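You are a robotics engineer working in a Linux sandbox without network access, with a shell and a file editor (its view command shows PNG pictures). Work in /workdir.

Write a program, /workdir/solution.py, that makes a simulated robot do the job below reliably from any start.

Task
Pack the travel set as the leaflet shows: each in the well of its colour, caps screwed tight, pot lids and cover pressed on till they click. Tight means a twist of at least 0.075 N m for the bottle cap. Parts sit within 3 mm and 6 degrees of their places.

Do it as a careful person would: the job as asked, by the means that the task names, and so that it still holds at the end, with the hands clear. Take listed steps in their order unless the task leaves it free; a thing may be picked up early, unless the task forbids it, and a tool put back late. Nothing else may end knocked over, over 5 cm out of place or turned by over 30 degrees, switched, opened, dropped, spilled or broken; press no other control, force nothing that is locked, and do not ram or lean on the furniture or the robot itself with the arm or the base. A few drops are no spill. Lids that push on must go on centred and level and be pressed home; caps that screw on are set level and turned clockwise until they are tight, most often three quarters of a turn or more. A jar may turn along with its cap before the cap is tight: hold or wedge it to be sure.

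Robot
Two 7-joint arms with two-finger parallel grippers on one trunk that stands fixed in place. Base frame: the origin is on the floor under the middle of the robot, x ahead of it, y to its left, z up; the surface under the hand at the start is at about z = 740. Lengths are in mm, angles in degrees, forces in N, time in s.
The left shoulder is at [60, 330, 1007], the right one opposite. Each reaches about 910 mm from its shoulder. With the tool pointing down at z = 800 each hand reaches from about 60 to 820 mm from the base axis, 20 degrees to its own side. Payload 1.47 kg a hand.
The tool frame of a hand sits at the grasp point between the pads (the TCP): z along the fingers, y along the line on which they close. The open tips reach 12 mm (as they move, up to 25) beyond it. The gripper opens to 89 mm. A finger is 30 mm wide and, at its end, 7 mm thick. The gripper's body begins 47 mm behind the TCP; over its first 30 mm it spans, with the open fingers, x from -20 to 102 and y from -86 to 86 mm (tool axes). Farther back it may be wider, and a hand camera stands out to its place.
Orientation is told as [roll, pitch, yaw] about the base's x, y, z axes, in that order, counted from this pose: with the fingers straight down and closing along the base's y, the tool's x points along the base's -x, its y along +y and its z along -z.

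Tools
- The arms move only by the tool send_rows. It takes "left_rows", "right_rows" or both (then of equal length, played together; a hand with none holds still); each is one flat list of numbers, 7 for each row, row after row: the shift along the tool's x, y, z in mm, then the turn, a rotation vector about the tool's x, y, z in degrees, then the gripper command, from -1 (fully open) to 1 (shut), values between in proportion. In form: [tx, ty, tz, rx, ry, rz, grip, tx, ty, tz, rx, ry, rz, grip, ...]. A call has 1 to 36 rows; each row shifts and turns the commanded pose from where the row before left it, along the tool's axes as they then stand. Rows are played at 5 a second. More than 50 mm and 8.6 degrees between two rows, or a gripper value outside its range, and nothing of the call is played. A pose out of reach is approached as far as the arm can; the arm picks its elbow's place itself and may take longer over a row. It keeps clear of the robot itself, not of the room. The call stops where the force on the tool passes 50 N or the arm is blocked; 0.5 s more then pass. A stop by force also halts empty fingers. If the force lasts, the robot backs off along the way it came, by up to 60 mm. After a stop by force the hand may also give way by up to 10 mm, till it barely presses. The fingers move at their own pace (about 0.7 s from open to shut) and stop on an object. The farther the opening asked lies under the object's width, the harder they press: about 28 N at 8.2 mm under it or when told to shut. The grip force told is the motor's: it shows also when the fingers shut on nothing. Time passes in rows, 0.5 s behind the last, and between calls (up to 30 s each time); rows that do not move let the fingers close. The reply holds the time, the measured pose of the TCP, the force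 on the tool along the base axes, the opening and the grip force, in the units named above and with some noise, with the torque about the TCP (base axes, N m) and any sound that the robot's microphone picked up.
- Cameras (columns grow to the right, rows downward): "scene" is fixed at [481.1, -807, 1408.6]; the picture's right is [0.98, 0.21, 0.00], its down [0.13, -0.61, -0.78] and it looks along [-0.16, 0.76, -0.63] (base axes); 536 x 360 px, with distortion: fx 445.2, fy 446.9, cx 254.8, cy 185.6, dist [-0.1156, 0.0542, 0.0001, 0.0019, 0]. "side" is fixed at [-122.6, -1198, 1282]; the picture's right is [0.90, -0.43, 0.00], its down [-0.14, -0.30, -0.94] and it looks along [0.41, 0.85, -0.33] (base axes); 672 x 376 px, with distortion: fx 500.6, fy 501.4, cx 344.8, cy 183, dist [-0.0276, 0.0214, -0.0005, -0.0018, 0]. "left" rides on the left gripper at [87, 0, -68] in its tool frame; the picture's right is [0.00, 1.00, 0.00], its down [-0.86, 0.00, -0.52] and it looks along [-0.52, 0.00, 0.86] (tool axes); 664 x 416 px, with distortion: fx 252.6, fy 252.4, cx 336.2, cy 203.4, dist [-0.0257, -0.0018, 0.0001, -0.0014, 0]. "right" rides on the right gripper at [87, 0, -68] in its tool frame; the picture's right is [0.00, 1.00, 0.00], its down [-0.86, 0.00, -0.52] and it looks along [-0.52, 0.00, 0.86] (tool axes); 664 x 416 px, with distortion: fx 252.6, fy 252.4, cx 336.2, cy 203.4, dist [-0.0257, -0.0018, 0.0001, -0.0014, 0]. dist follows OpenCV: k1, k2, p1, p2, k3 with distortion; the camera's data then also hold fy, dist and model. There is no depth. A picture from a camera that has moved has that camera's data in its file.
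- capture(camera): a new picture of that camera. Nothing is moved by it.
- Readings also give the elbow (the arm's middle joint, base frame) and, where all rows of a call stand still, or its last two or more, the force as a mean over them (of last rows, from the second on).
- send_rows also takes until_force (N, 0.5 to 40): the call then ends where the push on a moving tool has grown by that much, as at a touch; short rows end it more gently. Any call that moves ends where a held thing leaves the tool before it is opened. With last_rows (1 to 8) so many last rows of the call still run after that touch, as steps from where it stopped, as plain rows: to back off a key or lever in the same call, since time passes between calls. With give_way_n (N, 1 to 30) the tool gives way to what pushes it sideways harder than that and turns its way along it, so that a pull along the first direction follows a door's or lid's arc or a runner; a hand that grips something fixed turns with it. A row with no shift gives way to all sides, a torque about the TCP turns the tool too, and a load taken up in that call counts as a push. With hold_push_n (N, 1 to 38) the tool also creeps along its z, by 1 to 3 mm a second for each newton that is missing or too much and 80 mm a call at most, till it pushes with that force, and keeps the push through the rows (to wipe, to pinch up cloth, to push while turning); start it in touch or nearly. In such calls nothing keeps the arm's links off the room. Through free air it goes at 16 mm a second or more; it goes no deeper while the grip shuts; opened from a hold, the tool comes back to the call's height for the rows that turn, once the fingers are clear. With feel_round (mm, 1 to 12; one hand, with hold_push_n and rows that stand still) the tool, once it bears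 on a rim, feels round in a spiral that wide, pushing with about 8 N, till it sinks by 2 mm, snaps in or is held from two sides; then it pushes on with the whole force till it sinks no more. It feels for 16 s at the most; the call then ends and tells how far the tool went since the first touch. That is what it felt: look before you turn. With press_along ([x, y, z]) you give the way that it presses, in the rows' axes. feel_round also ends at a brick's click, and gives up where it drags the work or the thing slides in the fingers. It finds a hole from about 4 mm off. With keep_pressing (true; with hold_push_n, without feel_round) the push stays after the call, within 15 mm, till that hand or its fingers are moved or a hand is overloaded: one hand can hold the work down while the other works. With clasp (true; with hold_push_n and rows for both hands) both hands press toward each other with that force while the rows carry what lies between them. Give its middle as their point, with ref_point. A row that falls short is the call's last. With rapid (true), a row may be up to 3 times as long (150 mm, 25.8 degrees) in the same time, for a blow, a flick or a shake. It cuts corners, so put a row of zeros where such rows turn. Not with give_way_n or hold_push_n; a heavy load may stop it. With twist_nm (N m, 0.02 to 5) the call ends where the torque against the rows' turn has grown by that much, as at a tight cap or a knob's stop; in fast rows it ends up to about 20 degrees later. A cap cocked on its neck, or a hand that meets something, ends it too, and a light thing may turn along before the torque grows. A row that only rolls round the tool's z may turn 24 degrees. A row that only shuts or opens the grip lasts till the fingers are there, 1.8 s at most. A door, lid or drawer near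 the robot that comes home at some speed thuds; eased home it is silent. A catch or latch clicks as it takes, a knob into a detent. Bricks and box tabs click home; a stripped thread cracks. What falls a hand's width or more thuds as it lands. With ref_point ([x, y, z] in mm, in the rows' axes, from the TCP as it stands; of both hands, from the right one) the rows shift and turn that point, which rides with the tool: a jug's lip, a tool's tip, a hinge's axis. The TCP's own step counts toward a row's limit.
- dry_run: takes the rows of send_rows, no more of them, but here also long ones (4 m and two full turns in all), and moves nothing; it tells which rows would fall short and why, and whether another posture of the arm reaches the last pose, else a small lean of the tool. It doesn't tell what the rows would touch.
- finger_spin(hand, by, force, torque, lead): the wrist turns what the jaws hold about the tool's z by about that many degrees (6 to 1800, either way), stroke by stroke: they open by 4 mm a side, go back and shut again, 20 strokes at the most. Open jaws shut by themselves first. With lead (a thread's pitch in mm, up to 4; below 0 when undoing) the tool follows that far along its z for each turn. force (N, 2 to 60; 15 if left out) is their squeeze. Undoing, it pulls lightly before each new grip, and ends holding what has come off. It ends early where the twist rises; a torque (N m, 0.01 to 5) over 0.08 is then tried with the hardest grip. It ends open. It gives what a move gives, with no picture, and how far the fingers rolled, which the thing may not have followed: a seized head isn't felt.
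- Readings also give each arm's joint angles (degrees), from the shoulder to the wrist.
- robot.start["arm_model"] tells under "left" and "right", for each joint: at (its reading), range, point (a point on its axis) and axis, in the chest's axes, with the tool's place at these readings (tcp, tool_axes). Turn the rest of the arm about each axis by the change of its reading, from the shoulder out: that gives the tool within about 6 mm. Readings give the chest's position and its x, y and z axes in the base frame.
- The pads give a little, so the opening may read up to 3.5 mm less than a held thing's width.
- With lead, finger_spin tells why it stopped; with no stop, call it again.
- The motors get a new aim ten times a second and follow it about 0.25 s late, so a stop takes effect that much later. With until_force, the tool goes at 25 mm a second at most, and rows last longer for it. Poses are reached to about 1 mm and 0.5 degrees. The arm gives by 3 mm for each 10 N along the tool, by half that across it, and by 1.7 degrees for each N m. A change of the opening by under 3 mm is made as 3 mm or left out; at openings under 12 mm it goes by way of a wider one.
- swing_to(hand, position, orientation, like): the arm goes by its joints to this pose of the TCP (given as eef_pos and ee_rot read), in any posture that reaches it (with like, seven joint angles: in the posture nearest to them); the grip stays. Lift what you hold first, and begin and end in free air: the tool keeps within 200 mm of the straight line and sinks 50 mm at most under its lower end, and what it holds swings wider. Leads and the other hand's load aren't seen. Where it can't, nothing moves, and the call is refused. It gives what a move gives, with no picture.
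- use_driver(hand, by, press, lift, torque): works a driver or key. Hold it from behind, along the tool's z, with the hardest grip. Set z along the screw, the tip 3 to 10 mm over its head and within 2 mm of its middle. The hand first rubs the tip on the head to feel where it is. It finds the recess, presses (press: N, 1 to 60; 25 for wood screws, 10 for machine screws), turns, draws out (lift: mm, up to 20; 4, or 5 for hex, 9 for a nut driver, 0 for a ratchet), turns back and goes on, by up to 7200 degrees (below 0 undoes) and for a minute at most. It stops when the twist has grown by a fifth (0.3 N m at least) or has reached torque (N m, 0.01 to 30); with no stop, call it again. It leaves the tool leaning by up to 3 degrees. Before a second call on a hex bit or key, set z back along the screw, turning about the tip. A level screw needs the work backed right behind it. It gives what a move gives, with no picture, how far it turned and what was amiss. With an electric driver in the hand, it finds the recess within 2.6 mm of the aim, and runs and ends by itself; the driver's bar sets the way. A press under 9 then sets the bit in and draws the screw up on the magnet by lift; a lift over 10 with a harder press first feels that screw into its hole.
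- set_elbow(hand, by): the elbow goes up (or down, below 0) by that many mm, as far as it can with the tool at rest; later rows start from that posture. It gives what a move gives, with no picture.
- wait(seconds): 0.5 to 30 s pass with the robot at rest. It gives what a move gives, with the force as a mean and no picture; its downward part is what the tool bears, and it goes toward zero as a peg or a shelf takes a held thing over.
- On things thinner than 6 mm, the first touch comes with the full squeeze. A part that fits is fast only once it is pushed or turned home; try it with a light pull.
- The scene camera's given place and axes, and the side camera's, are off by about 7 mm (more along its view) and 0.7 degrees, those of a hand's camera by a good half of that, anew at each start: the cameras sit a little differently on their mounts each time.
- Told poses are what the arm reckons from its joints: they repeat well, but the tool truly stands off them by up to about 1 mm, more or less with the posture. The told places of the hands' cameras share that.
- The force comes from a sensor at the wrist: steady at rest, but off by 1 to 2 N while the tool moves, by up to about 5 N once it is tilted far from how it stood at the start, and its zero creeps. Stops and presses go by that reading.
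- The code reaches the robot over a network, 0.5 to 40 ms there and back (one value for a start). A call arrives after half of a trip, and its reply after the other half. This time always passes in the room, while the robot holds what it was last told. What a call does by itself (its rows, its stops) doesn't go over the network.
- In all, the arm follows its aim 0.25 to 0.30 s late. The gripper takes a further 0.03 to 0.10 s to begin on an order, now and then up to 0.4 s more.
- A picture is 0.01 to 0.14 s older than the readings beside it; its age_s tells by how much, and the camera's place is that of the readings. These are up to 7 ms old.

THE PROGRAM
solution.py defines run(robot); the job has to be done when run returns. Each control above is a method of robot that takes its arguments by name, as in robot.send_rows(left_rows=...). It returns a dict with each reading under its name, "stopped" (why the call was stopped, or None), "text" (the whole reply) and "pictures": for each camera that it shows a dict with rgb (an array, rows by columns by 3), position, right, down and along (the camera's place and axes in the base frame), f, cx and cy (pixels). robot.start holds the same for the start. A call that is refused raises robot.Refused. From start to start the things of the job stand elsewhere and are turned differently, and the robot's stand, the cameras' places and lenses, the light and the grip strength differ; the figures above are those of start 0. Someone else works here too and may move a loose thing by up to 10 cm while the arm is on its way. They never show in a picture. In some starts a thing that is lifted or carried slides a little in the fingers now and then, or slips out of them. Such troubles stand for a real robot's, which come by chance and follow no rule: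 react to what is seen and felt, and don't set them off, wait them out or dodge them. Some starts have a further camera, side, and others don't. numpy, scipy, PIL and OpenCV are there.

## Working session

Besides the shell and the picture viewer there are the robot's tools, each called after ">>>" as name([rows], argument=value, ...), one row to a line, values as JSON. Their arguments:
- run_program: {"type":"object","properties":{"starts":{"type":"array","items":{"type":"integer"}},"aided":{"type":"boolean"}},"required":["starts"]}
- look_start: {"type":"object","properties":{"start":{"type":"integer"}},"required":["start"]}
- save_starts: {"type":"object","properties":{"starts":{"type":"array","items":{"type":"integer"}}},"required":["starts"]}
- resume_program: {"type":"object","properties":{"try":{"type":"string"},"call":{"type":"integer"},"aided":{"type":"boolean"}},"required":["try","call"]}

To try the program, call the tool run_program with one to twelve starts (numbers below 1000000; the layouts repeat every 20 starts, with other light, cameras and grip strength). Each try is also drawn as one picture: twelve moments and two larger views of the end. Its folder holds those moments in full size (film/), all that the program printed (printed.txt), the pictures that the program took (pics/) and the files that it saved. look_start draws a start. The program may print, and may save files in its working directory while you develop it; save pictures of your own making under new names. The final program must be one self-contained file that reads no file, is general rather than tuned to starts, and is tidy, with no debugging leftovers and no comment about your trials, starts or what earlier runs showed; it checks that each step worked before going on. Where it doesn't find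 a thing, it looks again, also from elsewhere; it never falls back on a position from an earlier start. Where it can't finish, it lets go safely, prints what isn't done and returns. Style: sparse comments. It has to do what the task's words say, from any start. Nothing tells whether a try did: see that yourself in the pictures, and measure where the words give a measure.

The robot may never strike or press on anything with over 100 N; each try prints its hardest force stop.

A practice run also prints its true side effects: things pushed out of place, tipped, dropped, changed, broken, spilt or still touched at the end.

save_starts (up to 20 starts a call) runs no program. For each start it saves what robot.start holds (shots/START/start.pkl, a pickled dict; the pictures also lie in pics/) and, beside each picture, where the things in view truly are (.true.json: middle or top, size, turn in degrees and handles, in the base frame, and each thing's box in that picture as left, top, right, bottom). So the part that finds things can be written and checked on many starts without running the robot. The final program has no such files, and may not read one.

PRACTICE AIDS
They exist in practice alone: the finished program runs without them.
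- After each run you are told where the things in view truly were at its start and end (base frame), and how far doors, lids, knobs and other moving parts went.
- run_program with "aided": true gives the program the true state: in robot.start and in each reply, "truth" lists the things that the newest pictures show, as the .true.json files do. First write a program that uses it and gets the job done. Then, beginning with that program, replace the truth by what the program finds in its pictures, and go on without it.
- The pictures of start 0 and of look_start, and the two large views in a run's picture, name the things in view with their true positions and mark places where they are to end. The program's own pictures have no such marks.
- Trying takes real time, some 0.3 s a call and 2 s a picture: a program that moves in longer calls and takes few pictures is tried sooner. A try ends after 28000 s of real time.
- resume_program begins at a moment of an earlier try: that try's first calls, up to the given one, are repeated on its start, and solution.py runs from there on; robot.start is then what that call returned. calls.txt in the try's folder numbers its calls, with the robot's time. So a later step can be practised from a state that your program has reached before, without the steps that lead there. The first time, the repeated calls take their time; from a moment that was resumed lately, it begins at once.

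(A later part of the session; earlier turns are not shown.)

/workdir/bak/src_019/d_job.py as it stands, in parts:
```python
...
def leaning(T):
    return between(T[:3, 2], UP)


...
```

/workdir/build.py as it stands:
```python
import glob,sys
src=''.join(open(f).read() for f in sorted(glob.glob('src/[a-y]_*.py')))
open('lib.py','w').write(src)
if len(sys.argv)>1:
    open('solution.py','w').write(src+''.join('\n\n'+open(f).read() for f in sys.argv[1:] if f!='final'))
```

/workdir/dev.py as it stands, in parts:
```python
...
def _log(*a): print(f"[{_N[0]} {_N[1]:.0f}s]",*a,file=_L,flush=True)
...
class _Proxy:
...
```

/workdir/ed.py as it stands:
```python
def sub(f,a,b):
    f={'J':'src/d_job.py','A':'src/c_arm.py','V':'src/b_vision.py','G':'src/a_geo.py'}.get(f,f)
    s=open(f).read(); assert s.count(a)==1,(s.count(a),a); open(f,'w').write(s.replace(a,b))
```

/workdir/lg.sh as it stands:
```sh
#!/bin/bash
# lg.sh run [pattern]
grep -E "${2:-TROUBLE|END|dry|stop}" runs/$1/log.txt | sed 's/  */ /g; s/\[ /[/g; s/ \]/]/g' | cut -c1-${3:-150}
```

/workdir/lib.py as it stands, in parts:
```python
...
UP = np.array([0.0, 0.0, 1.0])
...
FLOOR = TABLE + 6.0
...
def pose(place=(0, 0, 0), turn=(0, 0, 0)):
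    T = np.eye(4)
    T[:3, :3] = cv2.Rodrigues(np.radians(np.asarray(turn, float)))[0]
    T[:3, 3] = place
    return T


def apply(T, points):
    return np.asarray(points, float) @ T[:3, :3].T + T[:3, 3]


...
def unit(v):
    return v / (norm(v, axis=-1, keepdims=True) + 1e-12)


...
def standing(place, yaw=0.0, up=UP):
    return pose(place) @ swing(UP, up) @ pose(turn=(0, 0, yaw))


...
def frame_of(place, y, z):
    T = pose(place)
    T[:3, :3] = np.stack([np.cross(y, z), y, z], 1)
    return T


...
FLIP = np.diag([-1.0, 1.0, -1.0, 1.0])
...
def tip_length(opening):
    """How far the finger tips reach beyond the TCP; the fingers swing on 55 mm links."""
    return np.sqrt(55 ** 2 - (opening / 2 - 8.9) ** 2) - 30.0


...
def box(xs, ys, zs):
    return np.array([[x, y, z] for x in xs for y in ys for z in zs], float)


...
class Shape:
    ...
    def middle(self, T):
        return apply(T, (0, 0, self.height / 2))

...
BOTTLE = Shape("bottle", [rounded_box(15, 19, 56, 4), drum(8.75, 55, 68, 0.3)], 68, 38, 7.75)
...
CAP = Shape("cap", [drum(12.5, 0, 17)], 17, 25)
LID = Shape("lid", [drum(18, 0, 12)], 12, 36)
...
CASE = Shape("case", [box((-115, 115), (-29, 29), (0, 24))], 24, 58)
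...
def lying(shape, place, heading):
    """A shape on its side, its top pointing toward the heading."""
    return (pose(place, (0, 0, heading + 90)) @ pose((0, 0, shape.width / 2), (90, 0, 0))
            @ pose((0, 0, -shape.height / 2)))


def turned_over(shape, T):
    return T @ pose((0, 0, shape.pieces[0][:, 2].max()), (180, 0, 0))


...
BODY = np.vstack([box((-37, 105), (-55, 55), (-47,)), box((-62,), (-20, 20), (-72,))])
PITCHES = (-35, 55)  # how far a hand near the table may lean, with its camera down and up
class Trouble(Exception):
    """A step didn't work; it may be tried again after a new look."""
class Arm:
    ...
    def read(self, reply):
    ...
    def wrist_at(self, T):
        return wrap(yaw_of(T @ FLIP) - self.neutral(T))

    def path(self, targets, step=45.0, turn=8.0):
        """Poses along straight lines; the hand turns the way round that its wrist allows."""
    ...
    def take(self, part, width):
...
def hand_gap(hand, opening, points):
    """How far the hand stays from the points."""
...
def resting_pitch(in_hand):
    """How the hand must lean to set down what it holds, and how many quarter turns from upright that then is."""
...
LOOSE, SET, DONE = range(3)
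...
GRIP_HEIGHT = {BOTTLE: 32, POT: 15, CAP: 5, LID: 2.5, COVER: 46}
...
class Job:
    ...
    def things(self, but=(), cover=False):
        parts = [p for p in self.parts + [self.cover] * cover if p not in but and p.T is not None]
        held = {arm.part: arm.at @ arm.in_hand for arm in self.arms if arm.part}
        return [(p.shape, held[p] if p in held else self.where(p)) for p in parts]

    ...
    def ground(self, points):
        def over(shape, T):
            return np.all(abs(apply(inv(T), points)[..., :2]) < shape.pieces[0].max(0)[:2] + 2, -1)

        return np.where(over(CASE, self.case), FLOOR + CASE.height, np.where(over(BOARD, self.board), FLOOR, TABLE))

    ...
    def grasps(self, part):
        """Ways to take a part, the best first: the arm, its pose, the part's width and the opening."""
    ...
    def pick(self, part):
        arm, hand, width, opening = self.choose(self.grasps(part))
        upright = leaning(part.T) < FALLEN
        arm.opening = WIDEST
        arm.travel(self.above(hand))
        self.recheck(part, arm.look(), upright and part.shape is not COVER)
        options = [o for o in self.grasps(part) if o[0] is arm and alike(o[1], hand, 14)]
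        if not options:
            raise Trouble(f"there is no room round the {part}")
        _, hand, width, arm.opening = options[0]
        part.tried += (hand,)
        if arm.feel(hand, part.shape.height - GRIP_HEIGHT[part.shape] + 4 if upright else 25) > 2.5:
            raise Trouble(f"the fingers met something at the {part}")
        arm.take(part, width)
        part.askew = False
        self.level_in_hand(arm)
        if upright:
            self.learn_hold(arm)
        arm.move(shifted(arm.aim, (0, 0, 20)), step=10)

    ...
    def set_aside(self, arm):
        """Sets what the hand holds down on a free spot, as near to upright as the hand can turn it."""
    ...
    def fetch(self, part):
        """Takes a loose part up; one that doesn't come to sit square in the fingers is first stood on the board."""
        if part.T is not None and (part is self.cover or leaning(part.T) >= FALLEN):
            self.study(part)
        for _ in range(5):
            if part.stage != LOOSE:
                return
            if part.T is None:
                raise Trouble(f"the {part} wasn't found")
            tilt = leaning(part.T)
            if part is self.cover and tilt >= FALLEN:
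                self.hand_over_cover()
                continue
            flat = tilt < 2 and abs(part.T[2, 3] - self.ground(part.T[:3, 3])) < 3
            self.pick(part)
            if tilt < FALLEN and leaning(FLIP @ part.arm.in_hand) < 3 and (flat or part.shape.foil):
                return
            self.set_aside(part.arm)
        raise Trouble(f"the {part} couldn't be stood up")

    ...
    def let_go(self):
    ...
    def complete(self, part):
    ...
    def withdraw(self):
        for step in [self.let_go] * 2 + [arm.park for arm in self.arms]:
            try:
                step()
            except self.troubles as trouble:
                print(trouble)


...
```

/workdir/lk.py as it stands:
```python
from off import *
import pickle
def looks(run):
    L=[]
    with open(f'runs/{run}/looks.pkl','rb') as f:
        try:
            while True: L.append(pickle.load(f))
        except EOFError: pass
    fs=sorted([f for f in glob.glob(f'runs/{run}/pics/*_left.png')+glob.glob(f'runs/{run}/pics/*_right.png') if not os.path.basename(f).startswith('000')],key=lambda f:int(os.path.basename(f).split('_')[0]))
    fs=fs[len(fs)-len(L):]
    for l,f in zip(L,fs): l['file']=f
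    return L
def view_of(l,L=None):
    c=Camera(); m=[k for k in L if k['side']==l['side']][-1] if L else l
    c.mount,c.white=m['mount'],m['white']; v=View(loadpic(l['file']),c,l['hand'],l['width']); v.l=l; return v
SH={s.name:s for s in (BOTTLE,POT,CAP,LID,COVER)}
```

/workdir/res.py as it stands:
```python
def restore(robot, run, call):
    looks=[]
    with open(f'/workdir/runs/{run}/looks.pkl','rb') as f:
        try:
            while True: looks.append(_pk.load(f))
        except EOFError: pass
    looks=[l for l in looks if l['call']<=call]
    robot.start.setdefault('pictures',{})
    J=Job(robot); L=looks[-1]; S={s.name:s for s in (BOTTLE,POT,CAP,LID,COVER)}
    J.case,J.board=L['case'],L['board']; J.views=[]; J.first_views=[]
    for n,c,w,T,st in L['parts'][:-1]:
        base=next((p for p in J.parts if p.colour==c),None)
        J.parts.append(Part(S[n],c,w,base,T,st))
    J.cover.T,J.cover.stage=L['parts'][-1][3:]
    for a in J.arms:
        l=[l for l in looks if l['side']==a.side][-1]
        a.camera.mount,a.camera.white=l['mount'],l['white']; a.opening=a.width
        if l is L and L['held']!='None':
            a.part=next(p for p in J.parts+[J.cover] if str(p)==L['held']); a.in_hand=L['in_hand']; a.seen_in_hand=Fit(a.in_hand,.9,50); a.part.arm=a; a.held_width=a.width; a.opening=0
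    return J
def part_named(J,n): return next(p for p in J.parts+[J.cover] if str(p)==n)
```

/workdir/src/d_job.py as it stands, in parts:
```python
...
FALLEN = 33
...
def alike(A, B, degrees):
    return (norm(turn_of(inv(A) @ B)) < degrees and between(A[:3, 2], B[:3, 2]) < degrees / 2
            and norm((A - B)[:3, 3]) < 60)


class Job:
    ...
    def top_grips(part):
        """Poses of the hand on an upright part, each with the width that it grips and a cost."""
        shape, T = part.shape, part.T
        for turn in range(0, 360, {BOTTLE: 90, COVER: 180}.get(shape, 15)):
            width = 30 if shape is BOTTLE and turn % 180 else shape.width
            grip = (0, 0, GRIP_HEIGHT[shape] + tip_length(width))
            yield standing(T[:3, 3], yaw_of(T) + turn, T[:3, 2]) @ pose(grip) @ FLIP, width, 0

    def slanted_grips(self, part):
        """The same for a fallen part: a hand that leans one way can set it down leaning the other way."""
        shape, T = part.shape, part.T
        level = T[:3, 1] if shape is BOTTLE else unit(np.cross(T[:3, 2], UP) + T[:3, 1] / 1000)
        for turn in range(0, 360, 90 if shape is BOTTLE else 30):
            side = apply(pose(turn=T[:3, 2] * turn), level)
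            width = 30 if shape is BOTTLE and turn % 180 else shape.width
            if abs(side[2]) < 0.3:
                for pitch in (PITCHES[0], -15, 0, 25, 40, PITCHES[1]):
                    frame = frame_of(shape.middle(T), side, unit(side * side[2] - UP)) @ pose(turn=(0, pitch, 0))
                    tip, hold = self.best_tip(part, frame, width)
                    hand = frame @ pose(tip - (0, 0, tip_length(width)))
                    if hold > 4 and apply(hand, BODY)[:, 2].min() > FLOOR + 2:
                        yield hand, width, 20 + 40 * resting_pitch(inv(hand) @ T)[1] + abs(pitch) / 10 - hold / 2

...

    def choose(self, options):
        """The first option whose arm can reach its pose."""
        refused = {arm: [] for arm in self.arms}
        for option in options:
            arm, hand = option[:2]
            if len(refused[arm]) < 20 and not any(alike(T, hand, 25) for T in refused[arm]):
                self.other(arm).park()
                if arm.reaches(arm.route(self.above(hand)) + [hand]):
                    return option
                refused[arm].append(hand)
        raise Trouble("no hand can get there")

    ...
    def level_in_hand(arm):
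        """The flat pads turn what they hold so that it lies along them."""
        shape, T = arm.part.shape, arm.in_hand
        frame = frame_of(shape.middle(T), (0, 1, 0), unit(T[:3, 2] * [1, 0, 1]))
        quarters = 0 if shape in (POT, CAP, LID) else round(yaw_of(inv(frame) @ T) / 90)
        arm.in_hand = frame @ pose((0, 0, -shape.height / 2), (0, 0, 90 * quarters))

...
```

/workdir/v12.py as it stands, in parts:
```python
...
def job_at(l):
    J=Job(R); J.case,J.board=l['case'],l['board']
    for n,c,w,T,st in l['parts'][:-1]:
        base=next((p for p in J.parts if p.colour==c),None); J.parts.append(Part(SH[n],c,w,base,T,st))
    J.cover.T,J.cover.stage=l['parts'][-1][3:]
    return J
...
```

View /tmp/a.png

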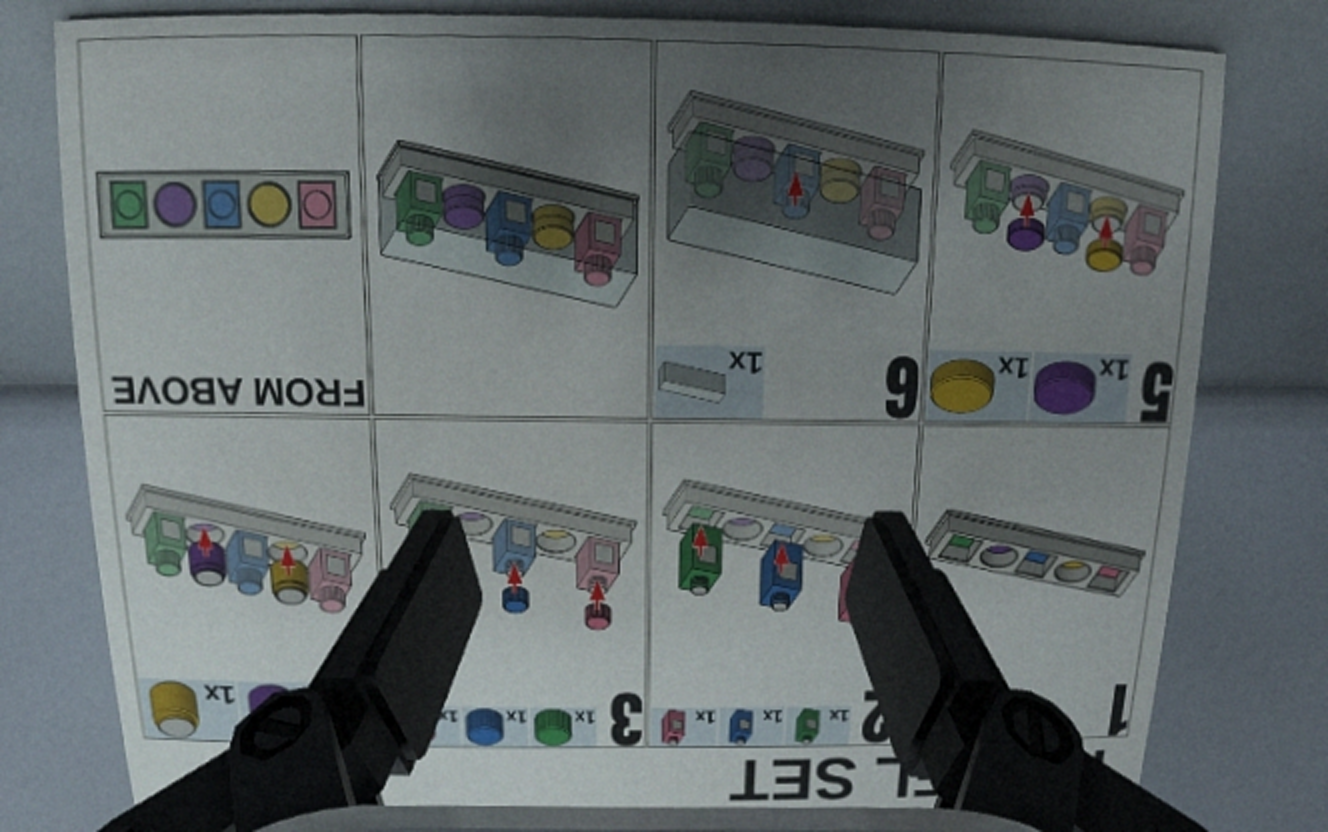

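```bash
cd /workdir && cat > v23.py <<'E'
from v12 import *
import sys,collections
runs=[os.path.basename(d) for d in sorted(glob.glob('runs/02[79]_start*'))]
def scen(seed):
    rng=np.random.default_rng(seed); L=looks(runs[rng.integers(len(runs))])
    L=[l for l in L if l['who']=='learn_hold' and l['held']!='cover']; l=L[rng.integers(len(L))]
    J=job_at(l); p=next(p for p in J.parts if str(p)==l['held']); sh=p.shape
    ob=np.vstack([apply(T,s.skin) for s,T in J.things([p],cover=True)+[(CASE,J.case)]]); tree=cKDTree(ob[ob[:,2]<FLOOR+30][:,:2])
    for _ in range(200):
        kind=rng.choice(['up','lie','over'] if sh in(CAP,LID) else ['up','lie'],p=[.3,.4,.3] if sh is CAP else [.5,.05,.45] if sh is LID else [.3,.7])
        at=p.T[:3,3]*[1,1,0]+[*rng.normal(0,15,2),0]; a=rng.uniform(0,360); d=np.array([np.cos(np.radians(a)),np.sin(np.radians(a)),0])
        def mk(x):
            z=float(J.ground(x)); z=FLOOR if z>FLOOR else z
            T=lying(sh,(*x[:2],z),a+90) if kind=='lie' else standing((*x[:2],z),a)
            return turned_over(sh,T) if kind=='over' else T
        gap=lambda T: tree.query(apply(T,sh.skin)[::3,:2])[0].min()
        if gap(mk(at))<5: continue
        for k in range(150):
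            if gap(mk(at+d*k))<2.5: break
        else: continue
        p.T=mk(at+d*(k-rng.uniform(0,4))); break
    else: return None
    near=min(J.things([p],cover=True)+[(CASE,J.case)],key=lambda t:cKDTree(apply(t[1],t[0].skin)).query(sh.middle(p.T))[0])[0].name
    t0=time.time(); n=len(J.grasps(p))
    return sh.name,str(kind),near,n,time.time()-t0
if __name__=='__main__':
    with Pool(2) as P: R=[r for r in P.map(scen,range(int(sys.argv[1]))) if r]
    print('none',sum(r[3]==0 for r in R),'of',len(R),'time',np.mean([r[4] for r in R]).round(2),max(r[4] for r in R))
    C=collections.Counter((r[0],r[1],r[2]) for r in R); F=collections.Counter((r[0],r[1],r[2]) for r in R if r[3]==0)
    print(*[f"{'/'.join(k)}:{F[k]}/{C[k]}" for k in sorted(F)])
E
python build.py; time python v23.py 300
```

```text
none 93 of 300 time 0.18 0.7619669437408447
bottle/lie/bottle:3/6 bottle/lie/cap:2/11 bottle/lie/case:3/18 bottle/lie/pot:4/9 bottle/up/cover:1/1 cap/lie/cap:3/3 cap/lie/case:7/11 cap/lie/cover:2/2 cap/lie/lid:3/3 cap/lie/pot:10/12 cap/over/pot:1/7 cap/up/cap:2/4 cap/up/case:9/9 cap/up/cover:1/1 cap/up/lid:2/6 cap/up/pot:4/11 lid/lie/case:3/4 lid/lie/cover:1/1 lid/up/case:10/24 lid/up/cover:7/7 pot/lie/case:9/35 pot/lie/cover:2/4 pot/lie/lid:1/6 pot/lie/pot:2/2 pot/up/cover:1/1
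real	0m55.321s
user	1m45.432s
sys	0m0.267s
```

```bash
cd /workdir && python - <<'E'
from ed import sub
s=open('src/d_job.py').read()
a=s.index("    def slanted_grips(self, part):"); b=s.index("    def choose(self, options):")
new='''    def slanted_grips(self, part, offsets=range(-8, 9, 2), by_its_ends=False):
        """The same for a fallen part: a hand that leans one way can set it down leaning the other way."""
        shape, T = part.shape, part.T
        level = T[:3, 1] if shape is BOTTLE else unit(np.cross(T[:3, 2], UP) + T[:3, 1] / 1000)
        sides = [(apply(pose(turn=T[:3, 2] * turn), level), 30 if shape is BOTTLE and turn % 180 else shape.width)
                 for turn in range(0, 360, 90 if shape is BOTTLE else 30)]
        sides += [(T[:3, 2], shape.height), (-T[:3, 2], shape.height)] * by_its_ends
        for (side, width), pitch in itertools.product(sides, (PITCHES[0], -15, 0, 25, 40, PITCHES[1])):
            if abs(side[2]) < 0.3:
                frame = frame_of(shape.middle(T), side, unit(side * side[2] - UP)) @ pose(turn=(0, pitch, 0))
                tip, hold = self.best_tip(part, frame, width, offsets)
                hand = frame @ pose(tip - (0, 0, tip_length(width)))
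                if hold > 4 and apply(hand, BODY)[:, 2].min() > FLOOR + 2:
                    yield hand, width, 20 + 40 * resting_pitch(inv(hand) @ T)[1] + abs(pitch) / 10 - hold / 2

    def best_tip(self, part, frame, width, offsets):
        """Where the pads cover most of a part's side without meeting the ground, now or when it is set down."""
        held = inv(frame) @ part.T
        body = part.shape.pieces[0]
        line = apply(held, box((0,), (0,), np.arange(0.5, body[:, 2].max())))
        down = pose(turn=(0, resting_pitch(held)[0], 0))[2, :3]
        tips = box(offsets, (0,), np.arange(-12, 11))
        corners = tips[:, None] + box((-15, 15), (-width / 2 - 12, width / 2 + 12), (0,))
        world = apply(frame, corners)
        clear = (world[..., 2] - self.ground(world)).min(1) > 1.5
        clear &= (corners @ down).max(1) < (apply(held, body) @ down).max() + 1.5
        under = line - tips[:, None]
        depth = -3 if abs(held[1, 2]) > 0.7 else -0.5
        covered = np.sum((abs(under[..., 0]) < 14) & (under[..., 2] < depth) & (under[..., 2] > -32), 1)
        hold = (np.minimum(covered, 14) + covered / 20 - abs(tips[:, 0]) / 10) * clear
        return tips[np.argmax(hold)], hold.max()

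    def grasps(self, part):
        """Ways to take a part, the best first: the arm, its pose, the part's width and the opening."""
        tilt = leaning(part.T)
        grips = list(self.top_grips(part)) if tilt < FALLEN else []
        if tilt > 5 and part is not self.cover:
            grips += self.slanted_grips(part)
        options = self.rated(part, grips)
        if part is not self.cover and (not options or len(part.tried) > 2):
            options += self.rated(part, [grip for offset in (-10, -5, 0, 5, 10)
                                         for grip in self.slanted_grips(part, (offset,), True)])
        return [option[1:] for option in sorted(options, key=lambda option: option[0])]

    def rated(self, part, grips):
        obstacles, options = self.obstacles(part), []
        for (hand, width, extra), margin in itertools.product(grips, (7, 4)):
            half = width / 2
            tips = box((-15, 0, 15), (-half - margin - 7, -half, half, half + margin + 7), (tip_length(width),))
            tips = apply(hand, tips)
            lift = max(np.max(self.ground(tips) + 1.5 - tips[:, 2]), 0)
            lifted = hand @ pose((0, 0, -lift))
            gap = hand_gap(lifted, width + 2 * margin, obstacles)
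            extra += 4 * sum(alike(T, hand, 40) for T in part.tried) + 2 * lift - min(gap, 8) - margin / 2
            for arm in self.arms:
                wrist, far = abs(arm.wrist_at(hand)), norm(apply(hand, (0, 0, -200))[:2] - arm.shoulder)
                cost = extra + wrist / 60 + max(wrist - 130, 0) / 3 + far / 100 + max(260 - far, 0) / 3
                if gap > 0.5 and wrist < 165 and lift < 0.6 * part.shape.height:
                    options.append((cost, arm, lifted, width, width + 2 * margin))
        return options

'''
open('src/d_job.py','w').write(s[:a]+new+s[b:])
sub('J',"""        shape, T = arm.part.shape, arm.in_hand
        frame""","""        shape, T = arm.part.shape, arm.in_hand
        if abs(T[1, 2]) > 0.7:
            return
        frame""")
E
python build.py; time python v23.py 300
```

```text
none 2 of 300 time 0.43 3.4067609310150146
cap/lie/cover:2/2
real	1m32.367s
user	2m55.658s
sys	0m0.174s
```

```bash
cd /workdir && python - <<'E'
from ed import sub
sub('J',"""        options = self.rated(part, grips)
        if part is not self.cover and (not options or len(part.tried) > 2):
            options += self.rated(part, [grip for offset in (-10, -5, 0, 5, 10)
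                                         for grip in self.slanted_grips(part, (offset,), True)])
        return [option[1:] for option in sorted(options, key=lambda option: option[0])]
""","""        yield from self.rated(part, grips)
        if part is not self.cover:
            hemmed_in = [grip for offset in (-10, -5, 0, 5, 10) for grip in self.slanted_grips(part, (offset,), True)]
            yield from self.rated(part, hemmed_in)
""")
sub('J',"""width + 2 * margin))
        return options
""","""width + 2 * margin))
        return [option[1:] for option in sorted(options, key=lambda option: option[0])]
""")
sub('J',"""        options = [o for o in self.grasps(part) if o[0] is arm and alike(o[1], hand, 14)]
        if not options:
            raise Trouble(f"there is no room round the {part}")
        _, hand, width, arm.opening = options[0]
""","""        option = next((o for o in self.grasps(part) if o[0] is arm and alike(o[1], hand, 14)), None)
        if not option:
            raise Trouble(f"there is no room round the {part}")
        _, hand, width, arm.opening = option
""")
sub('J',"""            if tilt < FALLEN and leaning(FLIP @ part.arm.in_hand) < 3 and (flat or part.shape.foil):
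                return
""","""            held = part.arm.in_hand
            deep = GRIP_HEIGHT[part.shape] + tip_length(part.arm.width) - held[2, 3]
            square = leaning(FLIP @ held) < 3 and max(abs(held[0, 3]), deep) < 4.5
            if tilt < FALLEN and square and (flat or part.shape.foil):
                return
""")
E
cat > t16.py <<'E'
def run(robot):
    global resting_pitch
    robot=_Proxy(robot); J=restore(robot,'029_start21',CALL); rp=resting_pitch; G=J.grasps
    pitch=lambda o: np.degrees(np.arcsin(o[1][2,0]))
    def only(pred):
        def g(p):
            grips=[x for off in (-10,-5,0,5,10) for x in J.slanted_grips(p,(off,),True)]
            return [o for o in J.rated(p,grips) if pred(p,o)]
        J.grasps=g
    off=lambda p,o: apply(inv(o[1]),p.shape.middle(p.T))[0]
    def lay(p):
        global resting_pitch
        only(lambda p,o: abs(abs(pitch(o))-35)<3 and abs(off(p,o))<6); J.pick(p); J.grasps=G
        resting_pitch=lambda h:(55,1)
        try: J.set_aside(p.arm)
        finally: resting_pitch=rp
        _log('LAID')
    ends=lambda p,o: o[2]==p.shape.height
    plan={'green bottle':(1,ends),'pink cap':(1,ends),'blue cap':(0,lambda p,o:abs(pitch(o))<1 and off(p,o)>9),'green cap':(0,lambda p,o:abs(abs(pitch(o))-25)<1 and off(p,o)<-9),
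      'yellow pot':(1,ends),'purple pot':(0,lambda p,o:abs(pitch(o))<1 and off(p,o)<-9),'yellow lid':(0,lambda p,o:abs(pitch(o))<1 and off(p,o)>9),'purple lid':(0,lambda p,o:abs(abs(pitch(o))-25)<1 and abs(off(p,o))>4)}
    def fake(p): p.stage=DONE
    for p in J.parts:
        if p.stage==DONE: continue
        if str(p) in plan:
            l,pred=plan[str(p)]; _log('SCENARIO',p)
            try:
                if l: lay(p)
                only(pred); take=Arm.take
                def t(s,*a): take(s,*a); J.grasps=G
                Arm.take=t
            except Trouble: J.grasps=G; J.let_go()
        try: J.complete(p)
        except Trouble: break
        finally: J.grasps=G
    J.withdraw(); _log('END',[str(p) for p in J.parts+[J.cover] if p.stage!=DONE])
E
grep PACK runs/029_start21/log.txt | head -4
```

```text
[46 55s] PACK pink bottle
[67 96s] PACK blue bottle
[88 124s] PACK green bottle
[109 155s] PACK pink cap
```

```bash
cd /workdir && sed -i 's/CALL/88/' t16.py && python build.py dev.py res.py t16.py
```

```text
(no output)
```

>>> resume_program(try="029_start21", call=88, aided=true)

```text
start 21: the program ran to its end; ended at 612 s after 224 calls; force stops 0; side effects: none; picture: runs/038_start21/film.png
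truly, at the start (base frame, mm): travel case middle [403.0, -65.0, 758.0], turned -90.0 degrees; travel bottle middle [298.0, -187.0, 780.0], turned -151.0 degrees; cream pot middle [420.0, 95.0, 761.0], turned -34.0 degrees; travel bottle middle [323.0, -5.0, 780.0], turned -90.0 degrees; cream pot middle [302.0, -262.0, 757.0], turned -62.0 degrees; travel bottle middle [417.0, -277.0, 774.0], turned -121.0 degrees; bottle cap middle [256.0, -42.0, 754.0], turned -105.0 degrees; pot lid middle [333.0, 96.0, 750.0], turned -23.0 degrees; bottle cap middle [265.0, -128.0, 754.0], turned 126.0 degrees; pot lid middle [258.0, 113.0, 746.0], turned 10.0 degrees; bottle cap middle [240.0, -283.0, 748.0], turned -25.0 degrees; case cover middle [490.0, -65.0, 786.0], turned -90.0 degrees; travel leaflet middle [685.0, -98.0, 873.0], turned -82.0 degrees; folded white t-shirt middle [568.0, -564.0, 770.0], turned -89.0 degrees; folded teal t-shirt middle [574.0, -558.0, 750.0], turned -91.0 degrees; black work board middle [378.0, -65.0, 743.0], turned -90.0 degrees
truly, at the end (base frame, mm): travel case middle [403.0, -63.0, 758.0], turned -90.0 degrees; travel bottle middle [402.0, 23.0, 786.0], turned -90.0 degrees; cream pot middle [420.0, 95.0, 761.0], turned -34.0 degrees; travel bottle middle [403.0, -63.0, 786.0], turned -90.0 degrees; cream pot middle [302.0, -262.0, 757.0], turned -62.0 degrees; travel bottle middle [278.0, 26.0, 761.0], turned 126.0 degrees; bottle cap middle [256.0, -42.0, 754.0], turned -105.0 degrees; pot lid middle [333.0, 96.0, 750.0], turned -23.0 degrees; bottle cap middle [265.0, -128.0, 754.0], turned 126.0 degrees; pot lid middle [258.0, 113.0, 746.0], turned 10.0 degrees; bottle cap middle [240.0, -283.0, 748.0], turned -25.0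 degrees; case cover middle [490.0, -65.0, 786.0], turned -90.0 degrees; yellow t-shirt middle [332.0, -552.0, 763.0], its own corners (two of the hem, then the upper outer ends) [[243.0, -572.0, 742.0], [313.0, -631.0, 755.0], [388.0, -640.0, 751.0], [297.0, -451.0, 741.0]], the middle of its top edge [439.0, -585.0, 754.0], 24% lying open; folded white t-shirt middle [568.0, -564.0, 770.0], turned -89.0 degrees; folded teal t-shirt middle [574.0, -558.0, 750.0], turned -91.0 degrees
the green bottle wasn't found
the green bottle wasn't found
the green bottle wasn't found
the green bottle wasn't found
the green bottle wasn't found
the green bottle wasn't found
the green bottle wasn't found
```

```bash
cd /workdir && ./lg.sh 038_start21 "SCEN|LAID|take|TROUBLE|END|found|set_aside .*left |put_in" 130 | grep -v "found cover" | head -90
```

```text
[0 0s] SCENARIO green bottle
[9 143s] take green bottle right w38.1 yaw 59 pitch -35 j7 55.1 [-0.2 -0. 12.6]
[18 165s] feel set_aside right [267.6 25.8 771.9] left 3.5 off [2.4 0.1] [0.3 0.9 0.4]
[36 187s] found green bottle stage 0 None 
[36 187s] LAID
[36 187s] TROUBLE the green bottle wasn't found
[60 235s] found green bottle stage 0 [274.6 28.8 757.5] y3.8 t89.9 true [278.0, 26.0, 761.0] t90
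[60 235s] found pink cap stage 0 [253.3 -39.6 750.7] y37.4 t3.7 true [256.0, -42.0, 754.0] t0
[60 235s] found blue cap stage 0 [264.9 -128.1 754.5] y-7.8 t0.0 true [265.0, -128.0, 754.0] t0
[60 235s] found green cap stage 0 [239.5 -283.4 748.5] y26.4 t0.0 true [240.0, -283.0, 748.0] t0
[60 235s] found yellow pot stage 0 None 
[60 235s] found purple pot stage 0 [301.5 -261.6 757.5] y8.8 t0.0 true [302.0, -262.0, 757.0] t0
[60 235s] found yellow lid stage 0 None 
[60 235s] found purple lid stage 0 None 
[76 282s] found green bottle stage 0 None 
[76 282s] TROUBLE the green bottle wasn't found
[106 340s] found green bottle stage 0 None 
[106 340s] found pink cap stage 0 [256.2 -42.2 754.5] y-37.0 t180.0 true [256.0, -42.0, 754.0] t0
[106 340s] found blue cap stage 0 [265. -128. 754.5] y-52.7 t180.0 true [265.0, -128.0, 754.0] t0
[106 340s] found yellow pot stage 0 None 
[106 340s] found yellow lid stage 0 None 
[106 340s] found purple lid stage 0 None 
[106 340s] TROUBLE the green bottle wasn't found
[130 394s] found green bottle stage 0 None 
[130 394s] found pink cap stage 0 [254.1 -39.7 751.] y0.2 t13.6 true [256.0, -42.0, 754.0] t0
[130 394s] found blue cap stage 0 [264.7 -127.8 754.5] y-17.2 t0.0 true [265.0, -128.0, 754.0] t0
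[130 394s] found green cap stage 0 [239.4 -283.4 748.5] y-5.6 t0.0 true [240.0, -283.0, 748.0] t0
[130 394s] found yellow pot stage 0 None 
[130 394s] found purple pot stage 0 [301.6 -261.4 757.5] y-21.7 t0.0 true [302.0, -262.0, 757.0] t0
[130 394s] found yellow lid stage 0 None 
[130 394s] found purple lid stage 0 None 
[130 394s] TROUBLE the green bottle wasn't found
[160 453s] found green bottle stage 0 None 
[160 453s] found pink cap stage 0 [256.3 -42.4 754.5] y30.3 t180.0 true [256.0, -42.0, 754.0] t0
[160 453s] found blue cap stage 0 [265. -128.1 754.5] y-3.1 t0.0 true [265.0, -128.0, 754.0] t0
[160 453s] found yellow pot stage 0 None 
[160 453s] found yellow lid stage 0 None 
[160 453s] found purple lid stage 0 None 
[160 453s] TROUBLE the green bottle wasn't found
[184 507s] found green bottle stage 0 None 
[184 507s] found pink cap stage 0 [255.8 -42.3 754.5] y12.5 t0.0 true [256.0, -42.0, 754.0] t0
[184 507s] found yellow pot stage 0 None 
[184 507s] found purple pot stage 0 [301.5 -261.9 757.5] y-22.2 t0.0 true [302.0, -262.0, 757.0] t0
[184 507s] found yellow lid stage 0 None 
[184 507s] found purple lid stage 0 None 
[184 507s] TROUBLE the green bottle wasn't found
[214 566s] found green bottle stage 0 None 
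[214 566s] found pink cap stage 0 [255.8 -42.5 754.5] y132.7 t180.0 true [256.0, -42.0, 754.0] t0
[214 566s] found yellow pot stage 0 None 
[214 566s] found yellow lid stage 0 None 
[214 566s] found purple lid stage 0 None 
[214 566s] TROUBLE the green bottle wasn't found
[214 566s] TROUBLE gave up on the green bottle
[224 612s] END ['green bottle', 'pink cap', 'blue cap', 'green cap', 'yellow pot', 'purple pot', 'yellow lid', 'purple lid', 'cove
```

```bash
cd /workdir && python - <<'E'
from ed import sub
sub('res.py',"    looks=[l for l in looks if l['call']<=call]\n","    every=looks; looks=[l for l in looks if l['call']<=call]\n")
sub('res.py',"a.camera.mount,a.camera.white=l['mount'],l['white'];","m=[k for k in every if k['side']==a.side][-1]; a.camera.mount,a.camera.white=m['mount'],m['white'];")
from lk import *
L=looks('029_start21'); print([(l['call'],l['side'],l['mount'][:3,3].round(1).tolist()) for l in L if l['call']<=88 and l['side']=='left'][-1])
E
python build.py dev.py res.py t16.py
```

```text
(33, 'left', [0.0, 0.0, 0.0])
```

>>> resume_program(try="029_start21", call=88, aided=true)

```text
start 21: the program crashed; ended at 535 s after 238 calls; force stops 0; side effects: none; picture: runs/039_start21/film.png
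truly, at the start (base frame, mm): travel case middle [403.0, -65.0, 758.0], turned -90.0 degrees; travel bottle middle [298.0, -187.0, 780.0], turned -151.0 degrees; cream pot middle [420.0, 95.0, 761.0], turned -34.0 degrees; travel bottle middle [323.0, -5.0, 780.0], turned -90.0 degrees; cream pot middle [302.0, -262.0, 757.0], turned -62.0 degrees; travel bottle middle [417.0, -277.0, 774.0], turned -121.0 degrees; bottle cap middle [256.0, -42.0, 754.0], turned -105.0 degrees; pot lid middle [333.0, 96.0, 750.0], turned -23.0 degrees; bottle cap middle [265.0, -128.0, 754.0], turned 126.0 degrees; pot lid middle [258.0, 113.0, 746.0], turned 10.0 degrees; bottle cap middle [240.0, -283.0, 748.0], turned -25.0 degrees; case cover middle [490.0, -65.0, 786.0], turned -90.0 degrees; travel leaflet middle [685.0, -98.0, 873.0], turned -82.0 degrees; folded white t-shirt middle [568.0, -564.0, 770.0], turned -89.0 degrees; folded teal t-shirt middle [574.0, -558.0, 750.0], turned -91.0 degrees; black work board middle [378.0, -65.0, 743.0], turned -90.0 degrees
truly, at the end (base frame, mm): travel case middle [403.0, -63.0, 758.0], turned -90.0 degrees; travel bottle middle [402.0, 23.0, 786.0], turned -90.0 degrees; cream pot middle [420.0, 95.0, 761.0], turned -34.0 degrees; travel bottle middle [403.0, -63.0, 786.0], turned -89.0 degrees; cream pot middle [302.0, -262.0, 757.0], turned -62.0 degrees; travel bottle middle [404.0, -149.0, 786.0], turned 90.0 degrees; bottle cap middle [318.0, -45.0, 758.0], turned -89.0 degrees; pot lid middle [333.0, 96.0, 750.0], turned -23.0 degrees; bottle cap middle [265.0, -128.0, 754.0], turned 126.0 degrees; pot lid middle [258.0, 113.0, 746.0], turned 10.0 degrees; bottle cap middle [240.0, -283.0, 748.0], turned -25.0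 degrees; case cover middle [490.0, -65.0, 786.0], turned -90.0 degrees; black work board middle [378.0, -65.0, 743.0], turned -90.0 degrees; travel leaflet middle [685.0, -98.0, 873.0], turned -82.0 degrees
Traceback (most recent call last):
  File "solution.py", line 1871, in run
    try: J.complete(p)
         ~~~~~~~~~~^^^
  File "solution.py", line 1695, in complete
    return self.pack(part)
           ~~~~~~~~~^^^^^^
  File "solution.py", line 1761, in _p
    def _p(self,part): _log('PACK',part); return _pack(self,part)
                                                 ~~~~~^^^^^^^^^^^
  File "solution.py", line 1666, in pack
    self.fetch(part)
    ~~~~~~~~~~^^^^^^
  File "solution.py", line 1653, in fetch
    self.pick(part)
    ~~~~~~~~~^^^^^^
  File "solution.py", line 1345, in pick
    arm.take(part, width)
    ~~~~~~~~^^^^^^^^^^^^^
  File "solution.py", line 1868, in t
    def t(s,*a): take(s,*a); J.grasps=G
                 ~~~~^^^^^^
  File "solution.py", line 1868, in t
    def t(s,*a): take(s,*a); J.grasps=G
                 ~~~~^^^^^^
  File "solution.py", line 1868, in t
    def t(s,*a): take(s,*a); J.grasps=G
                 ~~~~^^^^^^
RecursionError: maximum recursion depth exceeded
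```

```bash
cd /workdir && ./lg.sh 039_start21 "SCEN|LAID|take|TROUBLE|END|set_aside .*left |put_in" 110 | head -90
```

```text
[0 0s] SCENARIO green bottle
[9 144s] take green bottle right w38.1 yaw 59 pitch -35 j7 55.4 [0. -0. 13.1]
[18 165s] feel set_aside right [267.4 26.6 772.1] left 3.6 off [2.5 -0.6] [0.1 0.2 0.6]
[36 187s] LAID
[60 237s] take green bottle left w68.0 yaw 90 pitch 0 j7 -33.1 [-0.3 0. 16.8]
[68 256s] feel set_aside left [319.1 -5. 777.9] left 0.3 off [0.2 0.7] [0.4 -0.4 0.4]
[95 300s] take green bottle right w38.1 yaw -90 pitch 0 j7 -40.1 [-0.2 -0. 23.]
[103 317s] feel set_aside right [319. -74.1 783.6] left -0.2 off [-0. 0.4] [0.2 0.3 0.6]
[129 363s] take green bottle right w38.1 yaw -90 pitch 55 j7 -109.4 [0.1 -0. 21.4]
[138 384s] feel set_aside right [309.2 29. 797.6] left 0.2 off [0.7 0.6] [0. 0.8 0.6]
[165 422s] take green bottle left w29.9 yaw -180 pitch -0 j7 55.1 [-0.4 0. 22.3]
[176 438s] feel put_in left [403.4 -148.9 808.2] left -0.1 off [0.2 0.4] [0.3 -0.7 0.3]
[179 441s] SCENARIO pink cap
[189 462s] take pink cap right w24.8 yaw 113 pitch -35 j7 39.5 [5. 0. 22.8]
[198 480s] feel set_aside right [296.6 -44.6 772.4] left 5.1 off [3.9 0.3] [-0.3 1. 0.7]
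[215 499s] LAID
```

```bash
cd /workdir && python - <<'E'
from ed import sub
sub('t16.py',"'029_start21',88); rp","'029_start21',109); take=Arm.take; rp")
sub('t16.py',"only(pred); take=Arm.take","only(pred)")
sub('t16.py',"                if l: lay(p)","                Arm.take=take\n                if l: lay(p)")
E
python build.py dev.py res.py t16.py
```

```text
(no output)
```

>>> resume_program(try="029_start21", call=109, aided=true)

```text
start 21: the program ran to its end; ended at 1519 s after 842 calls; force stops 0; side effects: none; picture: runs/040_start21/film.png
truly, at the start (base frame, mm): travel case middle [403.0, -65.0, 758.0], turned -90.0 degrees; travel bottle middle [298.0, -187.0, 780.0], turned -151.0 degrees; cream pot middle [420.0, 95.0, 761.0], turned -34.0 degrees; travel bottle middle [323.0, -5.0, 780.0], turned -90.0 degrees; cream pot middle [302.0, -262.0, 757.0], turned -62.0 degrees; travel bottle middle [417.0, -277.0, 774.0], turned -121.0 degrees; bottle cap middle [256.0, -42.0, 754.0], turned -105.0 degrees; pot lid middle [333.0, 96.0, 750.0], turned -23.0 degrees; bottle cap middle [265.0, -128.0, 754.0], turned 126.0 degrees; pot lid middle [258.0, 113.0, 746.0], turned 10.0 degrees; bottle cap middle [240.0, -283.0, 748.0], turned -25.0 degrees; case cover middle [490.0, -65.0, 786.0], turned -90.0 degrees; travel leaflet middle [685.0, -98.0, 873.0], turned -82.0 degrees; folded white t-shirt middle [568.0, -564.0, 770.0], turned -89.0 degrees; folded teal t-shirt middle [574.0, -558.0, 750.0], turned -91.0 degrees; black work board middle [378.0, -65.0, 743.0], turned -90.0 degrees
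truly, at the end (base frame, mm): travel case middle [400.0, -62.0, 758.0], turned -89.0 degrees; travel bottle middle [398.0, 24.0, 786.0], turned -91.0 degrees; cream pot middle [398.0, -20.0, 769.0], turned 82.0 degrees; travel bottle middle [400.0, -62.0, 786.0], turned -91.0 degrees; cream pot middle [400.0, -105.0, 769.0], turned 39.0 degrees; travel bottle middle [401.0, -148.0, 786.0], turned -91.0 degrees; bottle cap middle [398.0, 24.0, 817.0], turned -19.0 degrees; pot lid middle [398.0, -20.0, 786.0], turned -16.0 degrees; bottle cap middle [400.0, -62.0, 817.0], turned 172.0 degrees; pot lid middle [400.0, -105.0, 786.0], turned -19.0 degrees; bottle cap middle [401.0, -148.0, 817.0], turned -32.0 degrees; case cover middle [491.0, -65.0, 786.0], turned -90.0 degrees; yellow t-shirt middle [332.0, -552.0, 763.0], its own corners (two of the hem, then the upper outer ends) [[243.0, -572.0, 742.0], [313.0, -631.0, 755.0], [388.0, -640.0, 751.0], [297.0, -451.0, 741.0]], the middle of its top edge [439.0, -585.0, 754.0], 24% lying open; folded white t-shirt middle [568.0, -564.0, 770.0], turned -89.0 degrees; folded teal t-shirt middle [574.0, -558.0, 750.0], turned -91.0 degrees
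the pink cap couldn't be stood up
```

```bash
cd /workdir && ./lg.sh 040_start21 "SCEN|LAID|take|TROUBLE|END|set_aside .*left |put_in" 100 | head -90
```

```text
[0 0s] SCENARIO pink cap
[9 172s] take pink cap right w24.8 yaw 101 pitch -35 j7 40.9 [4.3 -0. 23.6]
[18 191s] feel set_aside right [295.9 -54.3 772.5] left 4.3 off [3.1 0.] [0.3 0.5 0.6]
[35 211s] LAID
[59 248s] take pink cap right w16.7 yaw -90 pitch -0 j7 -46.8 [0.4 0. 21.2]
[67 263s] feel set_aside right [318.4 -74.5 779.2] left -0.3 off [0.1 -0.2] [0.1 0.3 0.7]
[93 301s] take pink cap right w24.8 yaw 180 pitch -0 j7 43.2 [-0.6 0. 22.9]
[101 318s] feel set_aside right [318.2 -73.2 780.9] left -0.2 off [0.5 -0.4] [0.2 0.5 0.5]
[128 361s] take pink cap left w24.8 yaw 89 pitch 55 j7 -152.2 [-1.8 0. 24.3]
[136 379s] feel set_aside left [309.2 -79.7 775.] left 1.8 off [-1. -0.6] [0.4 -0.1 0.8]
[164 425s] take pink cap left w24.1 yaw 121 pitch 55 j7 97.9 [-7.7 0. 25.6]
[172 444s] feel set_aside left [319.2 -104.6 775.] left 0.2 off [-0.6 -0.6] [0.3 -0.8 0.6]
[200 490s] take pink cap left w24.8 yaw 91 pitch 55 j7 10.5 [-1.5 -0. 25.7]
[210 509s] feel set_aside left [293.5 -64.3 775.4] left 0.9 off [-1.3 -0.] [0. -0.5 0.7]
[228 533s] TROUBLE the pink cap couldn't be stood up
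[263 580s] take pink cap left w24.8 yaw 125 pitch 0 j7 49.3 [0.1 0. 21.6]
[274 592s] feel put_in left [402.1 23.6 844.4] left 0.3 off [0.2 -0.5] [0.2 -0.3 0.8]
[325 691s] SCENARIO blue cap
[335 710s] take blue cap right w24.8 yaw -138 pitch 0 j7 5.9 [9.6 0. 20.2]
[345 727s] feel set_aside right [308.2 -73.5 774.8] left 0.3 off [0.5 -0.4] [0. 1.1 0.6]
[357 741s] take blue cap right w24.8 yaw -90 pitch -0 j7 -45.2 [0.1 0. 21.3]
[368 753s] feel put_in right [402.1 -63.9 844.] left 0.2 off [0.1 0.5] [-0.2 1. 0.5]
[425 851s] SCENARIO green cap
[436 872s] take green cap left w24.8 yaw 101 pitch 25 j7 -17.0 [-10.5 0. 20.8]
[445 889s] feel set_aside left [309.5 -65.1 777.5] left 0.1 off [0.5 -0.9] [0.3 -0.1 0.9]
[459 911s] take green cap right w24.8 yaw -93 pitch -0 j7 -40.2 [-0.6 0. 21.]
[470 923s] feel put_in right [402.4 -150.7 843.6] left 0.1 off [-0.1 0.1] [0.1 1.1 0.5]
[519 1010s] SCENARIO yellow pot
[529 1032s] take yellow pot left w36.0 yaw -89 pitch -35 j7 47.1 [-0.2 -0. 14.1]
[538 1052s] feel set_aside left [278.4 -64.1 777.3] left 1.5 off [1.9 0.2] [0.4 -0.1 1.1]
[556 1076s] LAID
[580 1121s] take yellow pot right w34.7 yaw 179 pitch -0 j7 50.9 [4.5 0. 19.2]
[588 1139s] feel set_aside right [279.2 -78.7 783.2] left 0.3 off [0.1 0.6] [0.3 1.1 0.1]
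[614 1177s] take yellow pot right w35.7 yaw -0 pitch -35 j7 -38.9 [0.1 -0. 14.5]
[622 1197s] feel set_aside right [297.6 -83.9 772.] left 0.5 off [0.9 -0.4] [-0.1 1.1 -0.5]
[648 1231s] take yellow pot right w35.7 yaw -108 pitch 0 j7 -25.0 [0. 0. 22.2]
[659 1246s] feel put_in right [399.7 -21.1 796.7] left 5.0 off [-0.2 0.3] [0.4 1. -1.3]
[662 1248s] SCENARIO purple pot
[671 1265s] take purple pot right w36.0 yaw -155 pitch -0 j7 20.2 [-10.1 -0. 14.]
[680 1282s] feel set_aside right [308.7 -53.6 777.6] left 0.4 off [0.6 0.3] [0.3 1.1 -0.8]
[692 1298s] take purple pot right w36.0 yaw -126 pitch 0 j7 -11.3 [-0.1 0. 21.6]
[703 1312s] feel put_in right [402.1 -106. 807.] left 15.9 off [-0.3 0.7] [0.1 1. -1.]
[708 1317s] SCENARIO yellow lid
[718 1338s] take yellow lid left w36.0 yaw 50 pitch -0 j7 -89.6 [10. -0. 19.8]
[728 1355s] feel set_aside left [308.8 -58.2 773.8] left 0.6 off [-0.5 -0.2] [0.3 -0.1 0.8]
[741 1377s] take yellow lid right w36.0 yaw -55 pitch -0 j7 -57.4 [-0.2 0. 20.7]
[752 1391s] feel put_in right [400. -18.2 807.7] left -0.2 off [0.9 0.2] [0.4 1. 0.]
[771 1413s] SCENARIO purple lid
[781 1433s] take purple lid left w36.0 yaw 71 pitch 25 j7 -122.7 [-10.4 -0. 21.1]
[790 1449s] feel set_aside left [309.1 -75.1 775.4] left 0.1 off [0.2 -0.4] [0.2 -0.4 0.5]
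[803 1471s] take purple lid right w36.4 yaw -41 pitch -0 j7 -56.5 [-0. -0. 22.]
[815 1486s] feel put_in right [401.6 -104.3 809.3] left 0.1 off [0.4 0.1] [0.4 1.1 -0.3]
[842 1519s] END ['cover']
```

```bash
cd /workdir && ./lg.sh 040_start21 "found pink cap|take pink" 120 | head -16; ./lg.sh 039_start21 "found green b|take green" 120 | head -16
```

```text
[9 172s] take pink cap right w24.8 yaw 101 pitch -35 j7 40.9 [4.3 -0. 23.6]
[35 211s] found pink cap stage 0 [318.1 -54.4 758.5] y89.5 t90.0 true [318.0, -54.0, 758.0] t90
[50 233s] found pink cap stage 0 [317.8 -54.4 758.5] y89.7 t90.0 true [318.0, -54.0, 758.0] t90
[59 248s] take pink cap right w16.7 yaw -90 pitch -0 j7 -46.8 [0.4 0. 21.2]
[84 284s] found pink cap stage 0 [318.2 -74.5 758.5] y89.7 t90.0 true [318.0, -74.0, 758.0] t90
[93 301s] take pink cap right w24.8 yaw 180 pitch -0 j7 43.2 [-0.6 0. 22.9]
[118 339s] found pink cap stage 0 [318.5 -74. 758.5] y179.6 t90.0 true [319.0, -74.0, 758.0] t90
[128 361s] take pink cap left w24.8 yaw 89 pitch 55 j7 -152.2 [-1.8 0. 24.3]
[154 401s] found pink cap stage 0 [309.5 -65.1 754.5] y168.4 t180.0 true [310.0, -65.0, 754.0] t180
[164 425s] take pink cap left w24.1 yaw 121 pitch 55 j7 97.9 [-7.7 0. 25.6]
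[190 467s] found pink cap stage 0 [320.4 -84.5 758.5] y-178.7 t90.0 true [321.0, -84.0, 758.0] t90
[200 490s] take pink cap left w24.8 yaw 91 pitch 55 j7 10.5 [-1.5 -0. 25.7]
[228 533s] found pink cap stage 0 [308.6 -64.1 754.5] y23.1 t0.0 true [309.0, -64.0, 754.0] t0
[252 561s] found pink cap stage 0 [308.6 -63.8 754.5] y36.4 t0.0 true [309.0, -64.0, 754.0] t0
[263 580s] take pink cap left w24.8 yaw 125 pitch 0 j7 49.3 [0.1 0. 21.6]
[9 144s] take green bottle right w38.1 yaw 59 pitch -35 j7 55.4 [0. -0. 13.1]
[36 187s] found green bottle stage 0 [277.2 27.3 761.] y0.5 t90.0 true [278.0, 27.0, 761.0] t90
[51 215s] found green bottle stage 0 [277.1 27.2 761.] y0.3 t90.0 true [278.0, 27.0, 761.0] t90
[60 237s] take green bottle left w68.0 yaw 90 pitch 0 j7 -33.1 [-0.3 0. 16.8]
[86 279s] found green bottle stage 0 [319. -5.2 761.] y89.7 t90.0 true [319.0, -5.0, 761.0] t90
[95 300s] take green bottle right w38.1 yaw -90 pitch 0 j7 -40.1 [-0.2 -0. 23.]
[120 338s] found green bottle stage 0 [318.5 -74.2 761.] y89.7 t90.0 true [319.0, -74.0, 761.0] t90
[129 363s] take green bottle right w38.1 yaw -90 pitch 55 j7 -109.4 [0.1 -0. 21.4]
[156 406s] found green bottle stage 0 [308.4 17.3 780.] y90.2 t0.0 true [309.0, 17.0, 780.0] t0
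[165 422s] take green bottle left w29.9 yaw -180 pitch -0 j7 55.1 [-0.4 0. 22.3]
```

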